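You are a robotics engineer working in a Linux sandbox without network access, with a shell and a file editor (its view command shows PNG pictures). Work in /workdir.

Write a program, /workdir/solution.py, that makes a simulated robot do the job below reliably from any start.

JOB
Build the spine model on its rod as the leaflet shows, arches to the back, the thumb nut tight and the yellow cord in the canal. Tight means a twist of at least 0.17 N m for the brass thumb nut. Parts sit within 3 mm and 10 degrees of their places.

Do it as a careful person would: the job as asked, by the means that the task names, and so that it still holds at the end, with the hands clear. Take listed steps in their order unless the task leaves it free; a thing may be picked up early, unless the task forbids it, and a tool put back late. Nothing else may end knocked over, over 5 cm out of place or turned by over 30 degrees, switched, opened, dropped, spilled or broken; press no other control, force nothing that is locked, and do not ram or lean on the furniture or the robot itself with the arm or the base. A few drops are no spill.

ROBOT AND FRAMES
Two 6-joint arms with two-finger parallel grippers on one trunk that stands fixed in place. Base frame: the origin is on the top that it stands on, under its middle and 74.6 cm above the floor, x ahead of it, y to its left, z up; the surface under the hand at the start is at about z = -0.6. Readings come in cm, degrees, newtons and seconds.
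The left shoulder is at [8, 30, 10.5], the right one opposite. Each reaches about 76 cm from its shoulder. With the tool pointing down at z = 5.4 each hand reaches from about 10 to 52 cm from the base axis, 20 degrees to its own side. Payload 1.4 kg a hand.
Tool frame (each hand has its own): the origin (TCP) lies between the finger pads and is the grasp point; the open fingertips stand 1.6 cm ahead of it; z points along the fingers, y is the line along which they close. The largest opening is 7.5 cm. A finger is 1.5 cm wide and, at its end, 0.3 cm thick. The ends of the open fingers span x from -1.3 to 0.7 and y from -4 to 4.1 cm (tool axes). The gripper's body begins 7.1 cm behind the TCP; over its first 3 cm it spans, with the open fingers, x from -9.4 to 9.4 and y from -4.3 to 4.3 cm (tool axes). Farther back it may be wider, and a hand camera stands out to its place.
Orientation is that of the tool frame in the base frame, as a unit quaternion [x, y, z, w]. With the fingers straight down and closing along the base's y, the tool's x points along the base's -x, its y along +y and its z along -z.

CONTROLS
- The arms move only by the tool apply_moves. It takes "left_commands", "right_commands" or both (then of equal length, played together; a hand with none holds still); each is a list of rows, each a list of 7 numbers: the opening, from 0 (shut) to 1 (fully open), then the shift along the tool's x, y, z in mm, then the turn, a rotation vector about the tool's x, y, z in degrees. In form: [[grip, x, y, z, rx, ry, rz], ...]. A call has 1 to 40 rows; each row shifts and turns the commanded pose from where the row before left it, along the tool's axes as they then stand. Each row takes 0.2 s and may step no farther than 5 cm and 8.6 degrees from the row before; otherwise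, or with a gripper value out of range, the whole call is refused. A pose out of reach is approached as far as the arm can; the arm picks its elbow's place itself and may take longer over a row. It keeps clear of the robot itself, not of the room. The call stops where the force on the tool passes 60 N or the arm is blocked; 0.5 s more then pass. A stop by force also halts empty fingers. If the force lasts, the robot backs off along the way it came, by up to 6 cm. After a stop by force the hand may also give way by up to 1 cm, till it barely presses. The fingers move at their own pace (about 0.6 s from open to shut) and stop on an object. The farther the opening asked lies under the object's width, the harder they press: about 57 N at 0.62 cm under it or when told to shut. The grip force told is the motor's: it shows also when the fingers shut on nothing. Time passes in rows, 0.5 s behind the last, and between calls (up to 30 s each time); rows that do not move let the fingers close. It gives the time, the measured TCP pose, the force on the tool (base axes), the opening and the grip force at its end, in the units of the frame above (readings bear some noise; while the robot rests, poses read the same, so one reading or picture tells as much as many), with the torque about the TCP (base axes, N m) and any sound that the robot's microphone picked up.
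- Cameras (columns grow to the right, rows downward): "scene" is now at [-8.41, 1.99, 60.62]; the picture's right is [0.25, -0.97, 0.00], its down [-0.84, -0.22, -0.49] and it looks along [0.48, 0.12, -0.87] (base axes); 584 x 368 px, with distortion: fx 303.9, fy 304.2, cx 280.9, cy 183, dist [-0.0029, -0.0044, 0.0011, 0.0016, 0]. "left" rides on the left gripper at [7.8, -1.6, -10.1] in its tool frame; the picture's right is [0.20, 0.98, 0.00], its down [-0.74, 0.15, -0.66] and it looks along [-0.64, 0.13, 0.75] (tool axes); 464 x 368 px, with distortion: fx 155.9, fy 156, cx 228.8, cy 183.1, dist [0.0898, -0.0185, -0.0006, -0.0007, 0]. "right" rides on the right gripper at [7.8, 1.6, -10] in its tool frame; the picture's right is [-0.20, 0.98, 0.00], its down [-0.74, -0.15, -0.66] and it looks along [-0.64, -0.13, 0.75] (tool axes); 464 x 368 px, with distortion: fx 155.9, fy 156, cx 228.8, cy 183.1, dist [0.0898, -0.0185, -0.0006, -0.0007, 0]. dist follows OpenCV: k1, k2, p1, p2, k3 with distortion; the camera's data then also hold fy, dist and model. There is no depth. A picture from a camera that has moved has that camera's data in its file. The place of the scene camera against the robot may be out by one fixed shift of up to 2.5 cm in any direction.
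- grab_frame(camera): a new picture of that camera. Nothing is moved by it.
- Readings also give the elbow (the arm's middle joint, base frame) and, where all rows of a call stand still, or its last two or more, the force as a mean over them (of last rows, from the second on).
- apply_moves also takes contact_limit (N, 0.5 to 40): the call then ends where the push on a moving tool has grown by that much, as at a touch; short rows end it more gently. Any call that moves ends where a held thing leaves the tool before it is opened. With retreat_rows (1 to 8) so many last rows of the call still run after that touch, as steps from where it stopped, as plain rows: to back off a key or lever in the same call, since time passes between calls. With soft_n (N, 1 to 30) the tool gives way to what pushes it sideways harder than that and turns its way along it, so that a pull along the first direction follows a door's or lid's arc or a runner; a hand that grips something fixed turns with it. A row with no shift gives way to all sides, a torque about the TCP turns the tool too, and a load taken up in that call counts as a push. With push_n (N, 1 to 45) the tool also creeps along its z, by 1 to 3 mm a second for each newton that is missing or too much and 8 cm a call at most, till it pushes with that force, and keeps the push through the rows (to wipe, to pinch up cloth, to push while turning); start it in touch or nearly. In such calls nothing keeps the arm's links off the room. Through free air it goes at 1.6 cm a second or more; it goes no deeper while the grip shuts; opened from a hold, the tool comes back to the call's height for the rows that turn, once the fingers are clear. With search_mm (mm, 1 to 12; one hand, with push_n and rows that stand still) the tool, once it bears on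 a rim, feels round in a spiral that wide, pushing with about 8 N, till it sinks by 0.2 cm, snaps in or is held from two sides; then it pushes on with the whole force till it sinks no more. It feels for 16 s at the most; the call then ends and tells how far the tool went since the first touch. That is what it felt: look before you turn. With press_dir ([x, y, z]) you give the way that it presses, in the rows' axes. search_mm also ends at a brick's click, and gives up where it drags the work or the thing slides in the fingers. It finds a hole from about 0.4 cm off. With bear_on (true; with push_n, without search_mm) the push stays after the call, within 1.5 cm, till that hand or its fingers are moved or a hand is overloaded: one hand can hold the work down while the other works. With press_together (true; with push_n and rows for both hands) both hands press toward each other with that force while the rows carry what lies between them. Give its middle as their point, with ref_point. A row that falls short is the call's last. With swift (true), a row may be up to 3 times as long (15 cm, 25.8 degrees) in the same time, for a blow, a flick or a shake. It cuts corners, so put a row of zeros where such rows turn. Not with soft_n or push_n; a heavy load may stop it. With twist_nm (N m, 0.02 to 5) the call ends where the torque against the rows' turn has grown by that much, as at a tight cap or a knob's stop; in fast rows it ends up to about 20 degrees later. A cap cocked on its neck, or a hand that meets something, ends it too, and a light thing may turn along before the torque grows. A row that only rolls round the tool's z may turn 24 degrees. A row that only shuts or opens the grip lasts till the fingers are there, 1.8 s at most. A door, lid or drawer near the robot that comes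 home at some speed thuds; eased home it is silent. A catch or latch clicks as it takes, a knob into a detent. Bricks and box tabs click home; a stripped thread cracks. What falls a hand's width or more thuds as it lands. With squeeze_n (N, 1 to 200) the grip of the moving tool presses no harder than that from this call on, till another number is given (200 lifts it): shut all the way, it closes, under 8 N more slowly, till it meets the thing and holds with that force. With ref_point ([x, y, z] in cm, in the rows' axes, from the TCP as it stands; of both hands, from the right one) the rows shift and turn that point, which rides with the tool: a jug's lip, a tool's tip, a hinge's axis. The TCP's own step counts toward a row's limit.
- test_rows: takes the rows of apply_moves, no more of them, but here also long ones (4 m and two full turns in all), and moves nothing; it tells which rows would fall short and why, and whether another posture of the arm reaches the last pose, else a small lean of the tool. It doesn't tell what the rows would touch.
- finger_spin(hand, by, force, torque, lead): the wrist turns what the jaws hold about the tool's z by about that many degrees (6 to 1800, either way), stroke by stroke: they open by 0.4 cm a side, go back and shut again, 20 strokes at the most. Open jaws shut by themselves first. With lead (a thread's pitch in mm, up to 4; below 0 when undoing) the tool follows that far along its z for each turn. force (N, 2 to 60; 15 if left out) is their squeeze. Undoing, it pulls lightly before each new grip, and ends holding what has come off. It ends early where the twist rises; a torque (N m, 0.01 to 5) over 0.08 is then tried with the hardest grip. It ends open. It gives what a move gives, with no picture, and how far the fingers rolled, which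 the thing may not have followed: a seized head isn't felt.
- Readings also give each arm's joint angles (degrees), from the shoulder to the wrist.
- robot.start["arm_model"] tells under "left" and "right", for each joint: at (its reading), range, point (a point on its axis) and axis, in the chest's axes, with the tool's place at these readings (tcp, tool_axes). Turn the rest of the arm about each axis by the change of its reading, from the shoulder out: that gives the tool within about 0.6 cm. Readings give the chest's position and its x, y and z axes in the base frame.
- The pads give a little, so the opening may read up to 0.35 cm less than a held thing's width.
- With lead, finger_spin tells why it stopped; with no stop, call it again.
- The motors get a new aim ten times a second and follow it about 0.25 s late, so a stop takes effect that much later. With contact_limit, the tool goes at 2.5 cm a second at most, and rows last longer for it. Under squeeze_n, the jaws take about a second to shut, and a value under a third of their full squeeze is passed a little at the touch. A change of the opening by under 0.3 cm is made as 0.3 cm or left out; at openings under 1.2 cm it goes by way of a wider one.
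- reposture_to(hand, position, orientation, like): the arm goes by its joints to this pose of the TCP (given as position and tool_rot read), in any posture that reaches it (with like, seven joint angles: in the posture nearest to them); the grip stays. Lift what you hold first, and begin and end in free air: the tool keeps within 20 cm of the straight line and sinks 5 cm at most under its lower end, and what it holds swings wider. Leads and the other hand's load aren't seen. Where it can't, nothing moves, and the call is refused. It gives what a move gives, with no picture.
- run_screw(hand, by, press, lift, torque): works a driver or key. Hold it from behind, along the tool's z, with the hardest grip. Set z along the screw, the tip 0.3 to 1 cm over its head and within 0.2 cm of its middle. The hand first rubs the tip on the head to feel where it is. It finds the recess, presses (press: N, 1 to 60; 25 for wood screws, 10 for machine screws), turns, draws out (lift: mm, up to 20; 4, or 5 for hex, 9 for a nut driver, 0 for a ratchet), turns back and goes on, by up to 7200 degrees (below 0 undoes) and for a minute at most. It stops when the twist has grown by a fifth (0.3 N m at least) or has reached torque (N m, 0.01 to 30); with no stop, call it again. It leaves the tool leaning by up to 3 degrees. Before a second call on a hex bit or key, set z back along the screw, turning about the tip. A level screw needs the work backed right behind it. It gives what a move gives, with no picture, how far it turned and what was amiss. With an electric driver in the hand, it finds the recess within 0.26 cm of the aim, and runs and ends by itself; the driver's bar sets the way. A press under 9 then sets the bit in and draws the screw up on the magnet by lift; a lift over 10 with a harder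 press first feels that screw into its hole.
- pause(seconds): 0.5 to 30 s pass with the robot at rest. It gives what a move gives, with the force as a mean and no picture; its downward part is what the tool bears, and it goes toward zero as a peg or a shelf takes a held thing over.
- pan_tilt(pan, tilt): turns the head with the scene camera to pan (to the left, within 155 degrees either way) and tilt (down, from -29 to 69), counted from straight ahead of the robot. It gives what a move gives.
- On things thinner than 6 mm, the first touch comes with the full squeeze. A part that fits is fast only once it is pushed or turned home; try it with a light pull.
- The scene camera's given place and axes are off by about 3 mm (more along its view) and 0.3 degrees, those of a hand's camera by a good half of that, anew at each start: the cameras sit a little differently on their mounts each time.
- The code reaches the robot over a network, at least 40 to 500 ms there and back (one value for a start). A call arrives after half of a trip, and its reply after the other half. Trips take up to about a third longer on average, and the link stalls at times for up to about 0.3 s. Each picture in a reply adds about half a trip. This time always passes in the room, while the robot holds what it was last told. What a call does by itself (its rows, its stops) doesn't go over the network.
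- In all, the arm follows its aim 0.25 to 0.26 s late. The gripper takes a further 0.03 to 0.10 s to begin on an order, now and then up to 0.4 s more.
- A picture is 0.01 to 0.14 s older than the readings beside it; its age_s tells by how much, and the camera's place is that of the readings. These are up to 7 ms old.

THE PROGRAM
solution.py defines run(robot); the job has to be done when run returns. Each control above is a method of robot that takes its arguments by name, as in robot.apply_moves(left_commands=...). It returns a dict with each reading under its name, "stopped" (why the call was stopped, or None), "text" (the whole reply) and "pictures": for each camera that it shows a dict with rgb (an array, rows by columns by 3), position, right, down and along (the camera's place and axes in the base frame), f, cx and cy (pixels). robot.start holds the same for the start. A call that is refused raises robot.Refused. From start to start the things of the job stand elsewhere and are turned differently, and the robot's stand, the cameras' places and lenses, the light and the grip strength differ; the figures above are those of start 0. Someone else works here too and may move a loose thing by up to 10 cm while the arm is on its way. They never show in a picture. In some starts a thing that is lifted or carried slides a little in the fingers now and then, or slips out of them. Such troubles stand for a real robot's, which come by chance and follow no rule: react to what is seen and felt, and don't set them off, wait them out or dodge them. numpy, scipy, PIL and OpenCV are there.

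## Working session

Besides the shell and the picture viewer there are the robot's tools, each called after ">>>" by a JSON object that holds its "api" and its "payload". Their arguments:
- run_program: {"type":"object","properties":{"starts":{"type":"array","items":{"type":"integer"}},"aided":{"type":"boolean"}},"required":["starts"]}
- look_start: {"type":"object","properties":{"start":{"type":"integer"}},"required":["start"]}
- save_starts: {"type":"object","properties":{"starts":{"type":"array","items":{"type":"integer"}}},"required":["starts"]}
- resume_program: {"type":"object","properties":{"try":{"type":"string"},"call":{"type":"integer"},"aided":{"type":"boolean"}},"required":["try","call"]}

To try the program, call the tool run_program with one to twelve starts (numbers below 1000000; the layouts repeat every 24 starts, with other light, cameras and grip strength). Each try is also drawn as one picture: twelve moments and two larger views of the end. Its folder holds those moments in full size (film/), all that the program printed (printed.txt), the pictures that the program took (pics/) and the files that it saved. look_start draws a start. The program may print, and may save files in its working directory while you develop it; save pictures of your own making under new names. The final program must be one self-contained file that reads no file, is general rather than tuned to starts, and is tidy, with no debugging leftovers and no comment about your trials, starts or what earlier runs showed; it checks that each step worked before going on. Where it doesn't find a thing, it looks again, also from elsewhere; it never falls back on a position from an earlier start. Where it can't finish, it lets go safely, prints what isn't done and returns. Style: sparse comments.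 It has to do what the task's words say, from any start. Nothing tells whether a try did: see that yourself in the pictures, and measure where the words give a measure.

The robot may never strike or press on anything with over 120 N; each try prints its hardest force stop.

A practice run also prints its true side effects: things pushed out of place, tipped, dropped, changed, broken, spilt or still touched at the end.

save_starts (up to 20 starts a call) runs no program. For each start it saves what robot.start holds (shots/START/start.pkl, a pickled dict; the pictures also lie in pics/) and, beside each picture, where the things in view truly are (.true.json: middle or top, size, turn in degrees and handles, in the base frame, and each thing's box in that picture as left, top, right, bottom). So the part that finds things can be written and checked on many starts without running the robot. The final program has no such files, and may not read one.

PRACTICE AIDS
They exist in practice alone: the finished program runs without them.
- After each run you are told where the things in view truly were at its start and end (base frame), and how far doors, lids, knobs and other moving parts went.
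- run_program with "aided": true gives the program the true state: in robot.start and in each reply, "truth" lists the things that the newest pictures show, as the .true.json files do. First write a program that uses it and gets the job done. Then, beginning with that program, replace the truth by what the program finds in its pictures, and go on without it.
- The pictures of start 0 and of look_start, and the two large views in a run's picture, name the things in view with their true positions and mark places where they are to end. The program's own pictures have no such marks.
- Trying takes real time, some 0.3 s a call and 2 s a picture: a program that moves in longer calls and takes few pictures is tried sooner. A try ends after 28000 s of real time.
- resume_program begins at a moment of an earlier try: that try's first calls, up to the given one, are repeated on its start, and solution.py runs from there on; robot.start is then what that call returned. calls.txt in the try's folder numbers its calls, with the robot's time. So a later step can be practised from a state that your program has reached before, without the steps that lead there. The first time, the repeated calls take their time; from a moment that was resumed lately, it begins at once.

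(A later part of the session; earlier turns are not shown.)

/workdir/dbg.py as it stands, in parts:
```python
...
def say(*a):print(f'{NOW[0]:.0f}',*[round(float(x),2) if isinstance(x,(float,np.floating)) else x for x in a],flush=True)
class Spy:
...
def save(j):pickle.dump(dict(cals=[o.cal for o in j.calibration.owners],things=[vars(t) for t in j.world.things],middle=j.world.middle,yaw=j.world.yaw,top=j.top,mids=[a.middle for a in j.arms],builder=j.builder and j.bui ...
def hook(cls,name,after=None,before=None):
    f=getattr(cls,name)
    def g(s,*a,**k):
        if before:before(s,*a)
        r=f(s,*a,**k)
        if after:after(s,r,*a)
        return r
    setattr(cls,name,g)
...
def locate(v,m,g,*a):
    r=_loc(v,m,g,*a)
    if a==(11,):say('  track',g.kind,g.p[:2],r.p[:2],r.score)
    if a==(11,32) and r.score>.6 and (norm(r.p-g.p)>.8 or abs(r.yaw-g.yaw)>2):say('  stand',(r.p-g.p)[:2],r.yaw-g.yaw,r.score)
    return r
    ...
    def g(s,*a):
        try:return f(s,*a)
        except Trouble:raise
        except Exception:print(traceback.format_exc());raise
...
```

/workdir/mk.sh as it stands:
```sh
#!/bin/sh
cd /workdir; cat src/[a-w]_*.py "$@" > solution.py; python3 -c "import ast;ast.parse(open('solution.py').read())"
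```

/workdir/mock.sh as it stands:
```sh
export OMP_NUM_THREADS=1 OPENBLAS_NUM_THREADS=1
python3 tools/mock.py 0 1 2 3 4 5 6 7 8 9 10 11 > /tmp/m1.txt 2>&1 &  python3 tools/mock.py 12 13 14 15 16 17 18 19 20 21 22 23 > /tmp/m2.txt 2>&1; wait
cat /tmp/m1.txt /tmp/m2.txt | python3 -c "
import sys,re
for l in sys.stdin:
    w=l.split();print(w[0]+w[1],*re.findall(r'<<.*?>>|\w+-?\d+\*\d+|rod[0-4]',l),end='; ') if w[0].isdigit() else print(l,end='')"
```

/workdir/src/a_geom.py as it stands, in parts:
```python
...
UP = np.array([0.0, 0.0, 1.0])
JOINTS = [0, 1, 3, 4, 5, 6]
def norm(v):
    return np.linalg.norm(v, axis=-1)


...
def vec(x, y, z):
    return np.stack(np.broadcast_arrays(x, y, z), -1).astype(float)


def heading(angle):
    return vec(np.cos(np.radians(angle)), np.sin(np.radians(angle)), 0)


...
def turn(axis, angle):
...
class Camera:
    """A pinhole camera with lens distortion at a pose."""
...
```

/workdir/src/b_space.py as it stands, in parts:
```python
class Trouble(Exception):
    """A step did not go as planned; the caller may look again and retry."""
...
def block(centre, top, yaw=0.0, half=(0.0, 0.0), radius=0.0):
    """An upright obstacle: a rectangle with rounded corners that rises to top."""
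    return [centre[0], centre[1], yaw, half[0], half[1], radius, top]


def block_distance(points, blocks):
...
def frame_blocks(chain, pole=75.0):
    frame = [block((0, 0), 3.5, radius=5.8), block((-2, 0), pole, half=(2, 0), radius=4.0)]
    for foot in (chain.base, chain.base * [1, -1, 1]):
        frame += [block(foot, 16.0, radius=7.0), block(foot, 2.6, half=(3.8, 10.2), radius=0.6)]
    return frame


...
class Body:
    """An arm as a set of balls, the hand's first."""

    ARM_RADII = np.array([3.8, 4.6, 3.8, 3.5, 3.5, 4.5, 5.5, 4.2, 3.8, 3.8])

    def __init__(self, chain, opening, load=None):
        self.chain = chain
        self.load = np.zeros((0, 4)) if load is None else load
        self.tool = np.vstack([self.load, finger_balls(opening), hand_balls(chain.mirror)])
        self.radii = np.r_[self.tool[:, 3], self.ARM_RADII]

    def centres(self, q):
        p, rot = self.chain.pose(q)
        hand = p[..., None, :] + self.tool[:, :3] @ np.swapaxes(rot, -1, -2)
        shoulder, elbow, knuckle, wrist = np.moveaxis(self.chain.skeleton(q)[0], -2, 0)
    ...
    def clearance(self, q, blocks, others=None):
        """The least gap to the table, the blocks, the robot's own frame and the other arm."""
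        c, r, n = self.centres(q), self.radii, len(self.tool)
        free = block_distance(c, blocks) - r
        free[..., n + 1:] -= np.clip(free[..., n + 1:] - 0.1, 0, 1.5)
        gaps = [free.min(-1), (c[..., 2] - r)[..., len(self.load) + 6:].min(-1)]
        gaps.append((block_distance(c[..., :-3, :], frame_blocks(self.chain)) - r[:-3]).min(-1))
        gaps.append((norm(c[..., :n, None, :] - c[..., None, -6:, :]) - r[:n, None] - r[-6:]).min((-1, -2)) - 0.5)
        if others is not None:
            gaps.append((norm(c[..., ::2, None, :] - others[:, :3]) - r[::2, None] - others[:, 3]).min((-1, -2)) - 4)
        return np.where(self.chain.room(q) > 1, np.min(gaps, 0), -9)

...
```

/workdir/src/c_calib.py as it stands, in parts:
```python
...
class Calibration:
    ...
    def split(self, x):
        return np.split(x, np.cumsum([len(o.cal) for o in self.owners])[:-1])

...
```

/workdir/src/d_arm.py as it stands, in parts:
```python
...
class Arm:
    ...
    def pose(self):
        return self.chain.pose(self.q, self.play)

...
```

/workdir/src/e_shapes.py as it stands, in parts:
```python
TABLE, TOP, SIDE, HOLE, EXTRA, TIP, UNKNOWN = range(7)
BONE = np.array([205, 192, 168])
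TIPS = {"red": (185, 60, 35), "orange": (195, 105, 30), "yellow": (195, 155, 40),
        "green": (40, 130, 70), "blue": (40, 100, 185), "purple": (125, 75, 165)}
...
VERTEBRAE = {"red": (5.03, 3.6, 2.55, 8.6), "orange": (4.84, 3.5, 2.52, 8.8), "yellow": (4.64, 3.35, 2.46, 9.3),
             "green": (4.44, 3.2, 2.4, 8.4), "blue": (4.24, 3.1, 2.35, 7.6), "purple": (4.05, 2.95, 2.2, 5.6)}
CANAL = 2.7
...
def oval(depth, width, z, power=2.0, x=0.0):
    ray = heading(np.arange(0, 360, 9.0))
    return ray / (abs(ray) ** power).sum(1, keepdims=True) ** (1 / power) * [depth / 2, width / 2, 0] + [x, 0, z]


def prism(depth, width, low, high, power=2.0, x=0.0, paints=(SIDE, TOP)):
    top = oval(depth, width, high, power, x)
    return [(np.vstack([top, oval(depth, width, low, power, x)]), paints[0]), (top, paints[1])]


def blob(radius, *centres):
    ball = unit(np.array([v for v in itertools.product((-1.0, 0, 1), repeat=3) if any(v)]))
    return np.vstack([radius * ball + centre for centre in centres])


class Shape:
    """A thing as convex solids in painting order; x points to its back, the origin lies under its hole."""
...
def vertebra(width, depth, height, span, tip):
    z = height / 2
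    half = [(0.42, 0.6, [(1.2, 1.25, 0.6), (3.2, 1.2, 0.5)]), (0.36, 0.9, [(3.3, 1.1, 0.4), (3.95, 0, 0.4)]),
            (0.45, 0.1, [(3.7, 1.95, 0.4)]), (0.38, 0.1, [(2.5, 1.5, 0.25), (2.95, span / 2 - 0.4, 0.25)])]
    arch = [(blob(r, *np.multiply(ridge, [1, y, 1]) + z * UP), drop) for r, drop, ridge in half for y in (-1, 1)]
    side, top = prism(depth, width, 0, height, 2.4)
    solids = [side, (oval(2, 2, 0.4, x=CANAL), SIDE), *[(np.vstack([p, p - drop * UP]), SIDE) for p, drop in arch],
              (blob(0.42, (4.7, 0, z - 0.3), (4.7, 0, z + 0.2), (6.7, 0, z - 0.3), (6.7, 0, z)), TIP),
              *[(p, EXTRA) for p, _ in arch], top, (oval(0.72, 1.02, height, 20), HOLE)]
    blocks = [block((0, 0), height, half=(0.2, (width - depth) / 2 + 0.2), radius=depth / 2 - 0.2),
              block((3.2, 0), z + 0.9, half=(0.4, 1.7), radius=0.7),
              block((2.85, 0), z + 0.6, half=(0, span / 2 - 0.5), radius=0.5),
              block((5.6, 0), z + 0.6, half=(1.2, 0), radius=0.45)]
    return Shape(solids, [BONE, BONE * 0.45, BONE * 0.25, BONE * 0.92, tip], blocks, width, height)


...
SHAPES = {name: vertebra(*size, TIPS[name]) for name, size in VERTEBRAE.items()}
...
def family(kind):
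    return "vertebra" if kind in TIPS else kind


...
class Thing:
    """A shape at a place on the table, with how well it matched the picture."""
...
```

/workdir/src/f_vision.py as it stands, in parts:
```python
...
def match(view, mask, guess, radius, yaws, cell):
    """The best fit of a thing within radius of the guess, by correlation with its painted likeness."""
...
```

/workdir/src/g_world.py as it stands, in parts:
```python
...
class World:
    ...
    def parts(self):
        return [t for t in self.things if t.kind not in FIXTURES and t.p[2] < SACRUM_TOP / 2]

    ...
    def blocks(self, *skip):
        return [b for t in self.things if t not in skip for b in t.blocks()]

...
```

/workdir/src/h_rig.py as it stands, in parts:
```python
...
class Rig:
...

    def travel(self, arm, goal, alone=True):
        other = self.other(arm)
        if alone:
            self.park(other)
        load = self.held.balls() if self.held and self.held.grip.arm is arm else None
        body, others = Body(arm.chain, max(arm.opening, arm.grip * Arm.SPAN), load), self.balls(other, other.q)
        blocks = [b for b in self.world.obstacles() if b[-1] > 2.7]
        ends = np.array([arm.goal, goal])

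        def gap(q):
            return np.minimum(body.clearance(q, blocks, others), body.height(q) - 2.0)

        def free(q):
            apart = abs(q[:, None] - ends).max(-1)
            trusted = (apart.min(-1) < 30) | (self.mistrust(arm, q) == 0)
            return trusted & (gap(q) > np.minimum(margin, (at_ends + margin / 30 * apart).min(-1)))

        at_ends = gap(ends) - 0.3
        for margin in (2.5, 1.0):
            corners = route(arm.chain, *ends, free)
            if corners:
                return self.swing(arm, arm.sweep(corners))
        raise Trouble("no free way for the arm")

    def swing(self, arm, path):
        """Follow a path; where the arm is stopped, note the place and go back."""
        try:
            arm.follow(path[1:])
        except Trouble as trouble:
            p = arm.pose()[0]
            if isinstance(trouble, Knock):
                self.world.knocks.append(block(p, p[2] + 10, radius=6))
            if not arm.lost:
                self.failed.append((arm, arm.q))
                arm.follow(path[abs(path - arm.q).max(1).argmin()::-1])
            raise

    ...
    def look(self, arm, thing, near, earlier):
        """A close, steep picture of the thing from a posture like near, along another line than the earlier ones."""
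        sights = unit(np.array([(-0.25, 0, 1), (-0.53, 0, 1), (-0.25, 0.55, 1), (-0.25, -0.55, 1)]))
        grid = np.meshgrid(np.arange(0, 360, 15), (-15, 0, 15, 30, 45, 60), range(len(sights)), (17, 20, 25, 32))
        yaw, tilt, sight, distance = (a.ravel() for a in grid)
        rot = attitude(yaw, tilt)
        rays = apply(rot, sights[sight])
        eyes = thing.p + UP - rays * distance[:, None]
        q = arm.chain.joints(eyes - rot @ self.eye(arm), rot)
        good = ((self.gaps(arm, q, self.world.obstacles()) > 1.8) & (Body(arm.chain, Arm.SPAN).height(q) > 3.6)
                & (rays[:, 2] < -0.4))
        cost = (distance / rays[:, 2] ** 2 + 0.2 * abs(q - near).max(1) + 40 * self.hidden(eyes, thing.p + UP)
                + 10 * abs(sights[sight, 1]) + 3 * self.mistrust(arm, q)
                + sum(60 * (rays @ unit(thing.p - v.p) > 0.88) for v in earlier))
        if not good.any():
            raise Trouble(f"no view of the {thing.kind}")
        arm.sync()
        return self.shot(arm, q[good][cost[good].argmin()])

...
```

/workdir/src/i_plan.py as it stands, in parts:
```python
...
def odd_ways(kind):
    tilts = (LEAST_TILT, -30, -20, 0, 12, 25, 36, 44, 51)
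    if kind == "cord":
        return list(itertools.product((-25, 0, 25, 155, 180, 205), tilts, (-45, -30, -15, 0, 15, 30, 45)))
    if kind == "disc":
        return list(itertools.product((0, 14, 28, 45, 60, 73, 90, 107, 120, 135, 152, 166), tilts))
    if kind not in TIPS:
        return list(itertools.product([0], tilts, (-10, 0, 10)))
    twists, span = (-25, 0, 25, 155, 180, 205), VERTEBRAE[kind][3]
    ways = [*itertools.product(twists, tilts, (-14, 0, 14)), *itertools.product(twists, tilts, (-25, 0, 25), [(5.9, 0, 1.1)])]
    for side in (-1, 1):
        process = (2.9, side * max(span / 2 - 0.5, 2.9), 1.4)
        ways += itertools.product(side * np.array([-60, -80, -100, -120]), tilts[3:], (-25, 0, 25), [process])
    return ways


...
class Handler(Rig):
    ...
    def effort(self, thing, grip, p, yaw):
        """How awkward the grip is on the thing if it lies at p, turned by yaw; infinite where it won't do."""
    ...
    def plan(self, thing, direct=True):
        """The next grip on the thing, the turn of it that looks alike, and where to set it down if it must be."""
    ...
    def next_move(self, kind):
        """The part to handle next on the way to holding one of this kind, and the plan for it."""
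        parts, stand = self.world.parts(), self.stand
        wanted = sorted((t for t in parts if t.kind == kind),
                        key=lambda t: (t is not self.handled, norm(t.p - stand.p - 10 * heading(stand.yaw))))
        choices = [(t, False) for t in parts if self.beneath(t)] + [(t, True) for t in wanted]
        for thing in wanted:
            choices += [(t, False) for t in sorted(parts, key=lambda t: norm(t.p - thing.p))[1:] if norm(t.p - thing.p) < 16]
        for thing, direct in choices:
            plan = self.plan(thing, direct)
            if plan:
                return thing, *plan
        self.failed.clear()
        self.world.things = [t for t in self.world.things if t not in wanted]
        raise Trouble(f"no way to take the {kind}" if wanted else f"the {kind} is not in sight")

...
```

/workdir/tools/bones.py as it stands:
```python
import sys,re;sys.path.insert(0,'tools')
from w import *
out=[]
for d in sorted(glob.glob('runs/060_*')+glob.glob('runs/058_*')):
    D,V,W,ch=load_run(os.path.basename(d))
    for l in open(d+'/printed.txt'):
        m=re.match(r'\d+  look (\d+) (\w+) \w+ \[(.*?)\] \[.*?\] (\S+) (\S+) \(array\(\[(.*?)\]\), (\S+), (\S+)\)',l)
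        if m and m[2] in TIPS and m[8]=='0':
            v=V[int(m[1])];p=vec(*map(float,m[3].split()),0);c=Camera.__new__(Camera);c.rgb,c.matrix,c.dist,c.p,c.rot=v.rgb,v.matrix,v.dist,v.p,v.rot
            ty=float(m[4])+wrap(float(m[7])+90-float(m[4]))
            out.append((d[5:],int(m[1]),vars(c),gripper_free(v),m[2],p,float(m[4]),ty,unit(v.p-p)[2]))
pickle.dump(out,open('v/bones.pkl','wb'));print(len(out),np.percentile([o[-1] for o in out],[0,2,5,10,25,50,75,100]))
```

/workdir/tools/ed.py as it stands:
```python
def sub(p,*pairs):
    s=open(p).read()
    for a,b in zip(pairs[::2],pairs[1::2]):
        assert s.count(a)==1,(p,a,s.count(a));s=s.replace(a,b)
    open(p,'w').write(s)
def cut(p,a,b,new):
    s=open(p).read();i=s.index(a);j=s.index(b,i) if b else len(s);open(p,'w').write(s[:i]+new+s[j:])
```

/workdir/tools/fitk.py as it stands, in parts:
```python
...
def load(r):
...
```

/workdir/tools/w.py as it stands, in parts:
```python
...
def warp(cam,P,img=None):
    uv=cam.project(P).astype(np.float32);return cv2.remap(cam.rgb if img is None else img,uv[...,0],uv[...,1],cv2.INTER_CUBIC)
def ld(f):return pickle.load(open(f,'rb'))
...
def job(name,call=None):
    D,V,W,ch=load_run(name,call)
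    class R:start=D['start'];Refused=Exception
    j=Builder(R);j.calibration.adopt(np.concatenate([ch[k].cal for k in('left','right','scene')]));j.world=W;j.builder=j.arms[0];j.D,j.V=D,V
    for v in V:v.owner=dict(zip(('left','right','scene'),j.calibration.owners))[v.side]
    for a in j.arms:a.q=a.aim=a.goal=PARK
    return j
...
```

```bash
cd /workdir && export OMP_NUM_THREADS=1 && cat > tools/bonefit.py <<'E'
import sys;sys.path.insert(0,'tools')
import w;from w import *
B=ld('v/bones.pkl')
def vert(k,P):
    width,depth,height,span=VERTEBRAE[k];tip=TIPS[k];z=height/2;height+=P['h'];span+=P['span'];width+=P['w'];depth+=P['d'];dx=P['dx']
    half = [(0.42, 0.6, [(1.2, 1.25, 0.6+P['z']), (3.2+dx, 1.2, 0.5+P['z'])]), (0.36, 0.9, [(3.3+dx, 1.1, 0.4+P['z']), (3.95+dx, 0, 0.4+P['z'])]),
            (0.45, 0.1, [(3.7+dx, 1.95, 0.4),(3.7+dx, 1.95, 0.4+P['art'])]), (0.38, 0.1, [(2.5+dx, 1.5, 0.25+P['pz']), (2.95+dx+P['px'], span / 2 - 0.4, 0.25+P['pz'])])]
    arch = [(blob(r, *np.multiply(ridge, [1, y, 1]) + z * UP), drop) for r, drop, ridge in half for y in (-1, 1)]
    side, top = prism(depth, width, 0, height, 2.4);t=z+P['tz'];L=6.7+P['tl']
    solids = [side, (oval(2, 2, 0.4, x=CANAL), SIDE), *[(np.vstack([p, p - drop * UP]), SIDE) for p, drop in arch],
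              (blob(0.42, (4.7, 0, t - 0.3), (4.7, 0, t + 0.2), (L, 0, t - 0.3), (L, 0, t)), TIP),
              *[(p, EXTRA) for p, _ in arch], top, (oval(0.72, 1.02, height, 20), HOLE)]
    return Shape(solids, [BONE, BONE * 0.45, BONE * 0.25, BONE * 0.92, tip], SHAPES[k].blocks, width, height)
for k in sys.argv[1:]:
    L=[]
    for b in sorted([b for b in B if b[4]==k],key=lambda b:b[-1]):
        c=Camera.__new__(Camera);c.__dict__=b[2];f=locate(c,b[3],Thing(k,b[5],b[7]),1.5,8)
        if f.score>.55:f.yaw=f.yaw if b[-1]>.7 else b[7];L.append((c,b[3],f))
    L=L[:10]+L[10::4]
    def ev(P):SHAPES[k]=vert(k,P);return np.mean([match(c,m,f,.9,[f.yaw],.1).score for c,m,f in L])
    P=dict.fromkeys('z art pz tz h span tl dx px w d'.split(),0.);s=s0=ev(P)
    for st in(.2,.1,.05):
        for n in P:
            for d in(st,-st):
                while (t:=ev({**P,n:P[n]+d}))>s+.0004:s=t;P[n]+=d
    print(k,'%.3f %.3f'%(s0,s),{a:round(b,2) for a,b in P.items()},flush=True)
E
python3 tools/bonefit.py blue red orange & python3 tools/bonefit.py purple green yellow; wait
```

```text
purple 0.826 0.881 {'z': 0.4, 'art': 0.5, 'pz': 0.4, 'tz': 0.0, 'h': 0.2, 'span': -0.2, 'tl': 0.0, 'dx': 0.2, 'px': 0.0, 'w': 0.0, 'd': 0.0}
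blue 0.794 0.855 {'z': 0.4, 'art': 0.6, 'pz': 0.4, 'tz': 0.4, 'h': 0.2, 'span': -0.1, 'tl': -0.2, 'dx': 0.25, 'px': -0.05, 'w': 0.0, 'd': 0.0}
red 0.838 0.892 {'z': 0.4, 'art': 0.6, 'pz': 0.2, 'tz': 0.0, 'h': -0.1, 'span': -0.1, 'tl': 0.0, 'dx': 0.2, 'px': 0.0, 'w': 0.15, 'd': 0.1}
green 0.838 0.875 {'z': 0.3, 'art': 0.4, 'pz': 0.3, 'tz': 0.0, 'h': 0.2, 'span': 0.0, 'tl': -0.2, 'dx': 0.25, 'px': -0.1, 'w': -0.05, 'd': 0.0}
orange 0.834 0.895 {'z': 0.5, 'art': 0.6, 'pz': 0.5, 'tz': 0.2, 'h': 0.2, 'span': -0.2, 'tl': 0.0, 'dx': 0.25, 'px': -0.15, 'w': 0.0, 'd': 0.0}
yellow 0.821 0.882 {'z': 0.6, 'art': 0.6, 'pz': 0.6, 'tz': 0.2, 'h': 0.2, 'span': -0.2, 'tl': 0.0, 'dx': 0.15, 'px': -0.1, 'w': 0.0, 'd': 0.0}
```

```bash
cd /workdir && export OMP_NUM_THREADS=1 && cat > /tmp/e.py <<'E'
import sys;sys.path.insert(0,'tools')
from w import *
R=[]
for b in ld('v/bones.pkl'):
    c=Camera.__new__(Camera);c.__dict__=b[2];f=locate(c,b[3],Thing(b[4],b[5],b[6]),2.5,25);R.append((*f.p[:2],f.yaw,f.score,b[7],b[-1]))
np.save(sys.argv[1],R)
E
python3 /tmp/e.py /tmp/old.npy; python3 - <<'E'
import sys;sys.path.insert(0,'tools')
from ed import *
sub('src/e_shapes.py','''    half = [(0.42, 0.6, [(1.2, 1.25, 0.6), (3.2, 1.2, 0.5)]), (0.36, 0.9, [(3.3, 1.1, 0.4), (3.95, 0, 0.4)]),
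            (0.45, 0.1, [(3.7, 1.95, 0.4)]), (0.38, 0.1, [(2.5, 1.5, 0.25), (2.95, span / 2 - 0.4, 0.25)])]
''','''    half = [(0.42, 0.6, [(1.2, 1.25, 0.9), (3.4, 1.2, 0.8)]), (0.36, 0.9, [(3.5, 1.1, 0.7), (4.15, 0, 0.7)]),
            (0.45, 0.1, [(3.9, 1.95, 0.4), (3.9, 1.95, 0.9)]), (0.38, 0.1, [(2.7, 1.5, 0.55), (3.1, span / 2 - 0.45, 0.55)])]
''','(4.7, 0, z - 0.3), (4.7, 0, z + 0.2), (6.7, 0, z - 0.3), (6.7, 0, z))','(4.7, 0, z - 0.2), (4.7, 0, z + 0.3), (6.7, 0, z - 0.2), (6.7, 0, z + 0.1))')
E
python3 /tmp/e.py /tmp/new.npy; python3 - <<'E'
import numpy as np
np.set_printoptions(suppress=True,precision=2)
a,b=np.load('/tmp/old.npy'),np.load('/tmp/new.npy');ok=(a[:,3]>.6)&(a[:,5]>.7)
for x in a,b:print(x[ok,3].mean(),np.std((x[:,2]-x[:,4])[ok]),x[a[:,3]<.5,3].max())
d=b[:,:2]-a[:,:2];y=np.radians(a[:,4]);s=d[:,0]*np.cos(y)+d[:,1]*np.sin(y);print(s[ok].mean(),s[ok].std())
print(np.c_[a[:,:4],b][a[:,5]<.7])
E
```

```text
0.8123662856342987 0.5646225297745839 0.2186090052127838
0.8571818644863853 0.4143001572287939 0.19650804996490479
-0.12045340231896015 0.039833316841116184
[[57.18 70.57 84.95  0.54 57.02 70.16 85.6   0.58 86.    0.63]
 [57.56 69.79 69.88  0.57 57.61 69.87 86.15  0.67 86.    0.49]
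 [57.51 69.87 81.87  0.56 57.48 69.87 86.58  0.72 86.    0.52]
 [58.87 71.27 73.06  0.57 58.92 71.31 90.69  0.64 89.    0.46]
 [59.66 70.08 79.06  0.58 59.7  70.15 92.14  0.75 92.    0.5 ]]
```

```bash
cd /workdir && export OMP_NUM_THREADS=1 && cat > /tmp/e2.py <<'E'
import sys,re;sys.path.insert(0,'tools')
from w import *
a,n=np.load('/tmp/old.npy'),np.load('/tmp/new.npy');R=[]
for b,o,f in zip(ld('v/bones.pkl'),a,n):
    if f[3]<.75 or b[-1]<.95:continue
    c=Camera.__new__(Camera);c.__dict__=b[2];h=SHAPES[b[4]].height;s=np.arange(-.85,.86,.03)
    P=vec(s,s[:,None],0);im=warp(c,P@turn(2,f[2]).T+[f[0],f[1],h]).mean(2);m=im<.72*np.percentile(im,70)
    hole=P[m].mean(0);R.append((*hole[:2],hole[0]+(f[:2]-o[:2])@heading(f[2])[:2],m.sum()*.0009))
print(np.median(R,0),np.std(R,0))
S={}
for f in glob.glob('runs/060_*/printed.txt')+glob.glob('runs/058_*/printed.txt'):
    k=None;cnt=0
    for l in open(f):
        if '== mount' in l:k=family(l.split()[3]);cnt=0
        if ' probe' in l:cnt+=1;last=l
        if ' seat' in l:
            num=lambda s:[float(x) for x in re.findall(r'-?\d+\.?\d*',s)]
            S.setdefault(k,[]).append((*num(l)[1:3],*num(last)[2:4],cnt))
for k,v in S.items():print(k,np.mean(v,0),np.std(v,0))
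E
python3 /tmp/e2.py
```

```text
[-0.02 -0.   -0.14  0.77] [0.04 0.04 0.05 0.08]
disc [-0.    0.01 -0.08  0.01  1.2 ] [0.11 0.06 0.1  0.02 0.52]
vertebra [ 0.13  0.01 -0.05  0.01  1.07] [0.11 0.06 0.05 0.03 0.35]
collar [-0.03 -0.01 -0.12  0.01  1.91] [0.13 0.05 0.11 0.03 1.98]
nut [-0.07 -0.   -0.11 -0.01  2.82] [0.11 0.05 0.12 0.06 3.39]
```

```bash
cd /workdir; ls runs/059_start231 | head; grep -H -B3 -A7 'left the tool' runs/0[3456]*/printed.txt | grep -E ' (pick|look) ' | sed 's/runs.//;s/.printed.txt//' | awk '{print $1,$2,$3,$4,$5,$(NF-1),$NF}' | cut -c1-80 | tr '\n' ';' | cut -c1-3500; echo; grep -h -E ' look ' runs/0[3456]*/printed.txt | grep -v cord | grep -v None | awk '$NF!="0)"{print $4,$NF}' | sort | uniq -c
```

```text
calls.txt
film
film.png
pics
printed.txt
solution.py
036_start52-599 pick green left 180 0. 0.03];036_start52-619 look 69 green True 0.0, 0);036_start52-642 look 71 green True -1.0, 0);036_start52-650 pick green left 0 0. -0.09];037_start70-678 look 70 disc False -102.0, 0);037_start70-692 look 72 disc True -102.0, 0);037_start70-704 pick disc left 45 0. -0.07];037_start70-723 look 75 disc True 164.0, 0);037_start70-733 pick disc left 0 -0. -0.15];037_start70-1012 look 103 nut True -100.0, 0);037_start70-1042 look 106 nut True -75.0, 0);037_start70-1050 pick nut left 0 0. -0.21];038_start114-217 look 35 cord True -95.0, 90);038_start114-225 pick cord right 0 -0. -0.07];038_start114-279 look 43 disc True 46.0, 0);038_start114-287 pick disc right 0 0. 0.09];038_start114-299 look 45 disc True 75.0, 0);040_start109-264 pick red left 180 -0. -0.02];040_start109-285 look 32 red True -120.0, 0);040_start109-319 look 35 red True -118.0, 0);040_start109-330 pick red left 0 0. -0.19];040_start138-515 pick orange left 0 -0. -0.55];040_start138-536 look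 66 orange True -30.0, 0);040_start138-564 look 69 orange True -22.0, 0);040_start138-572 pick orange right 0 -0. 0.15];040_start138-582 look 71 orange True -30.0, 0);041_start113-220 pick red left 180 0. -0.03];041_start113-238 look 35 red True -135.0, 0);041_start113-266 look 38 red True -125.0, 0);041_start113-276 pick red left 0 -0. -0.05];058_start221-255 look 32 red True 62.0, 0);058_start221-263 pick red left 180 0. -0.16];058_start221-290 look 35 red True -133.0, 0);058_start221-300 pick red left 0 -0.1 ];058_start222-436 look 53 yellow True 35.0, 0);058_start222-445 pick yellow left 0 0. 0.06];058_start222-471 look 57 yellow True 46.0, 0);058_start222-478 pick yellow left 0 -0. -0.11];058_start222-492 look 59 yellow True -60.0, 0);060_start244-1450 look 138 cord True 176.0, 82);060_start244-1492 look 146 cord True 177.0, 82);060_start244-1500 pick cord left 0 -0. -0.28];060_start250-420 look 45 orange True -165.0, 0);060_start250-449 look 48 orange True -168.0, 0);060_start250-459 pick orange left 0 0. ];

      1 [ one
      3 nut 90)
```

```bash
cd /workdir && export OMP_NUM_THREADS=1 && cat > /tmp/t.py <<'E'
import sys,re;sys.path.insert(0,'tools')
from w import *
for r in('037_start70','038_start114','060_start262'):
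    d=glob.glob('runs/'+r)[0];calls=[int(l.split()[2]) for l in open(d+'/printed.txt') if 'leant' in l];Ss=sorted(int(os.path.basename(f)[1:-4]) for f in glob.glob(d+'/S*.pkl'))
    j=job(r,max(s for s in Ss if s<=calls[0]))
    for n,k,kw,rep in j.D['mov']:
        if n in calls:
            arm=j.arms['right' in rep['text'].split('leant')[0][-20:]];q=np.array(rep[arm.side+'_joint angles'])[JOINTS];b=Body(arm.chain,4);c=b.centres(q)[len(b.tool):]
            print(r,n,arm.side,arm.chain.pose(q)[0],block_distance(c,j.world.blocks())[:7],c[1:7,2].round())
E
python3 /tmp/t.py
```

```text
Traceback (most recent call last):
  File "/tmp/t.py", line 8, in <module>
    arm=j.arms['right' in rep['text'].split('leant')[0][-20:]];q=np.array(rep[arm.side+'_joint angles'])[JOINTS];b=Body(arm.chain,4);c=b.centres(q)[len(b.tool):]
                          ~~~^^^^^^^^
KeyError: 'text'
```

```bash
cd /workdir && export OMP_NUM_THREADS=1 && cat > /tmp/t.py <<'E'
import sys,re;sys.path.insert(0,'tools')
from w import *
for r in('037_start70','038_start114','060_start262'):
    d=glob.glob('runs/'+r)[0];calls={int(l.split()[2]):'right' in l for l in open(d+'/printed.txt') if 'leant' in l};Ss=sorted(int(os.path.basename(f)[1:-4]) for f in glob.glob(d+'/S*.pkl'))
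    j=job(r,max(s for s in Ss if s<=min(calls)))
    for n,k,kw,rep in j.D['mov']:
        if n in calls:
            arm=j.arms[calls[n]];q=np.array(rep[arm.side+'_joint angles'])[JOINTS];b=Body(arm.chain,4);c=b.centres(q)[len(b.tool):]
            print(r,n,arm.side,arm.chain.pose(q)[0],block_distance(c,j.world.blocks())[:7],c[1:7,2].round())
E
python3 /tmp/t.py; grep -n -E 'LEAST_TILT|def sink|frame_gap|jaws centre' src/*.py
```

```text
037_start70 499 left [48.99 -9.3   4.65] [13.11  6.05  5.16  5.81  9.22 13.54 18.06] [23. 25. 26. 28. 29. 31.]
037_start70 500 left [48.69 -8.94  1.45] [13.02  5.78  5.16  5.37  8.33 12.54 17.02] [21. 23. 24. 26. 28. 30.]
038_start114 637 right [ 74.26 -27.82   6.1 ] [ 8.68 10.98 14.09 11.04  8.15  6.6   8.27] [24. 23. 23. 22. 22. 21.]
038_start114 638 right [ 74.44 -28.02   4.86] [ 8.87 10.76 13.55 11.34  8.37  6.68  8.16] [23. 22. 22. 22. 21. 21.]
038_start114 639 right [ 74.26 -28.12   2.63] [ 8.84 10.47 12.77 11.54  8.59  6.6   7.79] [21. 21. 21. 20. 20. 20.]
038_start114 640 right [ 73.97 -27.98   1.27] [ 8.72 10.07 12.39 11.55  8.5   6.44  7.63] [20. 20. 20. 20. 20. 19.]
038_start114 641 right [ 73.94 -27.98   1.09] [ 8.72 10.03 12.34 11.57  8.5   6.42  7.6 ] [20. 20. 20. 20. 19. 19.]
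038_start114 643 right [ 74.36 -28.19   5.53] [ 8.99 11.03 13.95 11.3   8.34  6.74  8.31] [23. 23. 22. 22. 22. 21.]
060_start262 494 left [49.55 -9.61  5.1 ] [13.35  6.31  5.31  5.93  9.29 13.59 18.09] [24. 25. 27. 28. 29. 31.]
060_start262 495 left [48.89 -9.67  2.6 ] [13.1   6.08  5.53  5.9   8.96 13.18 17.64] [21. 23. 25. 27. 29. 31.]
060_start262 496 left [49.06 -9.68  2.43] [13.09  6.02  5.46  5.82  8.84 13.05 17.5 ] [21. 23. 25. 27. 29. 30.]
060_start262 497 left [48.82 -9.55  1.27] [13.09  6.14  5.56  5.79  8.58 12.7  17.13] [20. 22. 24. 26. 28. 30.]
060_start262 498 left [48.83 -9.56  1.31] [13.12  6.15  5.56  5.79  8.58 12.7  17.13] [20. 22. 24. 26. 28. 30.]
060_start262 499 left [48.69 -9.73  1.29] [13.12  6.15  5.56  5.79  8.58 12.7  17.13] [20. 22. 24. 26. 28. 30.]
src/d_arm.py:102:    def sink(self, z):
src/i_plan.py:4:LEAST_TILT = -38  # beyond it the gripper's body meets the table
src/i_plan.py:47:    tilts = (LEAST_TILT, -30, -20, 0, 12, 25, 36, 44, 51)
src/i_plan.py:63:    return [(twist + a, max(tilt + b, LEAST_TILT), *more) for twist, tilt, *more in odd_ways(kind) for a in (-4, 4) for b in (-3, 0)]
src/i_plan.py:72:        self.offset = np.where([1, 0, 1], (thing.p - p) @ rot, -grip.place @ grip.rot)  # the jaws centre it
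```

```bash
cd /workdir && export OMP_NUM_THREADS=1 && python3 - <<'E'
import sys;sys.path.insert(0,'tools')
from ed import *
sub('src/b_space.py','''        free[..., n + 1:] -= np.clip(free[..., n + 1:] - 0.1, 0, 1.5)
''','''        free[..., n:] -= self.ARM_MARGINS
''','''3.8, 3.8])

    def __init__(self, chain, opening''','''3.8, 3.8])
    ARM_MARGINS = np.array([0.0, 1.2, 1.9, 2.1, 2.1, 2.3, 1.5, 1.0, 1.0, 0.5])

    def __init__(self, chain, opening''')
sub('src/e_shapes.py','block((3.2, 0), z + 0.9, half=(0.4, 1.7), radius=0.7)','block((3.3, 0), z + 1.2, half=(0.4, 1.7), radius=0.7)','block((2.85, 0), z + 0.6,','block((2.95, 0), z + 0.9,')
sub('src/i_plan.py','process = (2.9, side','process = (3.05, side',
'''        self.failed.clear()
        self.world.things = [t for t in self.world.things if t not in wanted]
''','''        self.forgive()
        self.world.things = [t for t in self.world.things if t not in wanted]
''')
sub('src/h_rig.py','''    def travel(self, arm, goal, alone=True):
''','''    def forgive(self):
        """Where no way is left, the places that gave trouble may be tried again."""
        self.failed, self.world.knocks = [], []

    def travel(self, arm, goal, alone=True):
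''','''        raise Trouble("no free way for the arm")
''','''        self.forgive()
        raise Trouble("no free way for the arm")
''','''        if not good.any():
''','''        if not good.any():
            self.forgive()
''','''            if isinstance(trouble, Knock):
''','''            if isinstance(trouble, Knock) and block_distance(p, frame_blocks(arm.chain)) > 10:
''')
E
cat > /tmp/t.py <<'E'
import sys,re;sys.path.insert(0,'tools')
from w import *
for r,c,k in(('037_start70',499,'nut'),('038_start114',637,None),('060_start262',494,'nut')):
    d=glob.glob('runs/'+r)[0];Ss=sorted(int(os.path.basename(f)[1:-4]) for f in glob.glob(d+'/S*.pkl'))
    s=max(s for s in Ss if s<=c);j=job(r,s);j.builder=j.arms[ld(d+f'/S{s}.pkl')['builder']=='right']
    print([(t.kind,t.p[:2]) for t in j.world.things if t.p[2]<2])
    for t in j.world.parts():
        P=j.plan(t)
        if P:g,a,sp=P;print(r,t.kind,g.arm.side,g.twist,g.tilt,a+t.yaw,j.effort(t,g,t.p,np.array([t.yaw+a])),sp)
        else:print(r,t.kind,None)
E
python3 /tmp/t.py; ./mk.sh; ./mock.sh
```

```text
[('stand', array([36.16,  9.44])), ('leaflet', array([65.97, 19.36])), ('holder', array([ 33.31, -19.23])), ('cord', array([ 41.37, -14.91])), ('nut', array([49.22, -9.43]))]
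037_start70 cord right 180 0 147.46159549844572 [0.48] (array([24. , -3.5,  0. ]), np.float64(165.0))
037_start70 nut right 0 25 22.000000000000007 [0.74] (array([20.5,  3.5,  0. ]), np.float64(75.0))
[('stand', array([ 34.51, -18.91])), ('leaflet', array([63.93,  0.9 ])), ('holder', array([ 41.46, -58.71])), ('nut', array([ 20.72, -52.81])), ('cord', array([ 23.98, -35.01]))]
038_start114 nut right 0 50 301.0 [2.14] None
038_start114 cord right 180 -8 150.0 [0.03] None
[('stand', array([36.41,  9.63])), ('leaflet', array([66.29, 19.36])), ('holder', array([ 33.67, -19.27])), ('nut', array([49.48, -9.23])), ('cord', array([ 41.8 , -15.02]))]
060_start262 nut left 0 50 -10.0 [6.1] None
060_start262 cord right 180 0 147.50596376802238 [0.49] (array([27.5, -3.5,  0. ]), np.float64(165.0))
0l <<the cord's yellow knob does not show above the canal>>; 1r <<the cord's yellow knob does not show above the canal>>; 2r coR-20*2 <<the cord's yellow knob does not show above the canal>>; 3l diR51*2 <<the cord's yellow knob does not show above the canal>>; 4l blL48*5 <<the cord's yellow knob does not show above the canal>>; 5l puL0*2 <<the cord's yellow knob does not show above the canal>>; 6l diL33*1 <<the cord's yellow knob does not show above the canal>>; 7r diR48*2 coR36*2 <<the cord's yellow knob does not show above the canal>>; 8l diR0*1 blL12*2 <<the cord's yellow knob does not show above the canal>>; 9l <<the cord's yellow knob does not show above the canal>>; 10l diL-38*3 <<the cord's yellow knob does not show above the canal>>; 11r <<the cord's yellow knob does not show above the canal>>; 12l rod4 diL-30*3 rod4 coR44*4 <<the cord's yellow knob does not show above the canal>>; 13l diR44*2 <<the cord's yellow knob does not show above the canal>>; 14r diR-20*1 nuR48*2 <<the cord's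 yellow knob does not show above the canal>>; 15r <<the cord's yellow knob does not show above the canal>>; 16l diL25*2 <<the cord's yellow knob does not show above the canal>>; 17l <<the cord's yellow knob does not show above the canal>>; 18r <<the cord's yellow knob does not show above the canal>>; 19l diR0*2 <<the cord's yellow knob does not show above the canal>>; 20r puL0*2 <<the cord's yellow knob does not show above the canal>>; 21l <<the cord's yellow knob does not show above the canal>>; 22l grL-20*2 diL51*2 <<the cord's yellow knob does not show above the canal>>; 23l diR44*2 <<the cord's yellow knob does not show above the canal>>; 
```

```bash
cd /workdir && export OMP_NUM_THREADS=1 && sed -i 's/\[0.0, 1.2, 1.9, 2.1, 2.1, 2.3, 1.5, 1.0, 1.0, 0.5\]/[0.0, 1.5, 2.3, 2.5, 2.5, 2.6, 1.7, 1.0, 1.0, 0.5]/' src/b_space.py && cat > x15.py <<'E'

hook(Arm,'sink',lambda s,r,z:say('  Z',s.robot.n-s._m,s.pose()[0][2]-z,norm(s.pose()[0]-s.chain.base)),lambda s,*a:setattr(s,'_m',s.robot.n))
E
./mock.sh | sed "s/<<the cord's yellow knob does not show above the canal>>//g"; ./mk.sh dbg.py x15.py
```

```text
0l ; 1r ; 2r coR-20*2 ; 3l diR51*2 ; 4l blL48*5 ; 5l puL0*2 ; 6l diL36*1 ; 7r diR48*2 coR36*2 ; 8l diR0*1 blL12*2 ; 9l ; 10l diL-38*3 ; 11r ; 12l rod4 diL-30*3 rod4 coR44*4 ; 13l diR44*2 ; 14r diR-20*1 nuR48*2 ; 15r ; 16l diL25*2 ; 17l ; 18r ; 19l diR0*2 ; 20r puL0*2 ; 21l ; 22l grL-20*2 diL51*2 ; 23l diR44*2 ; 
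```

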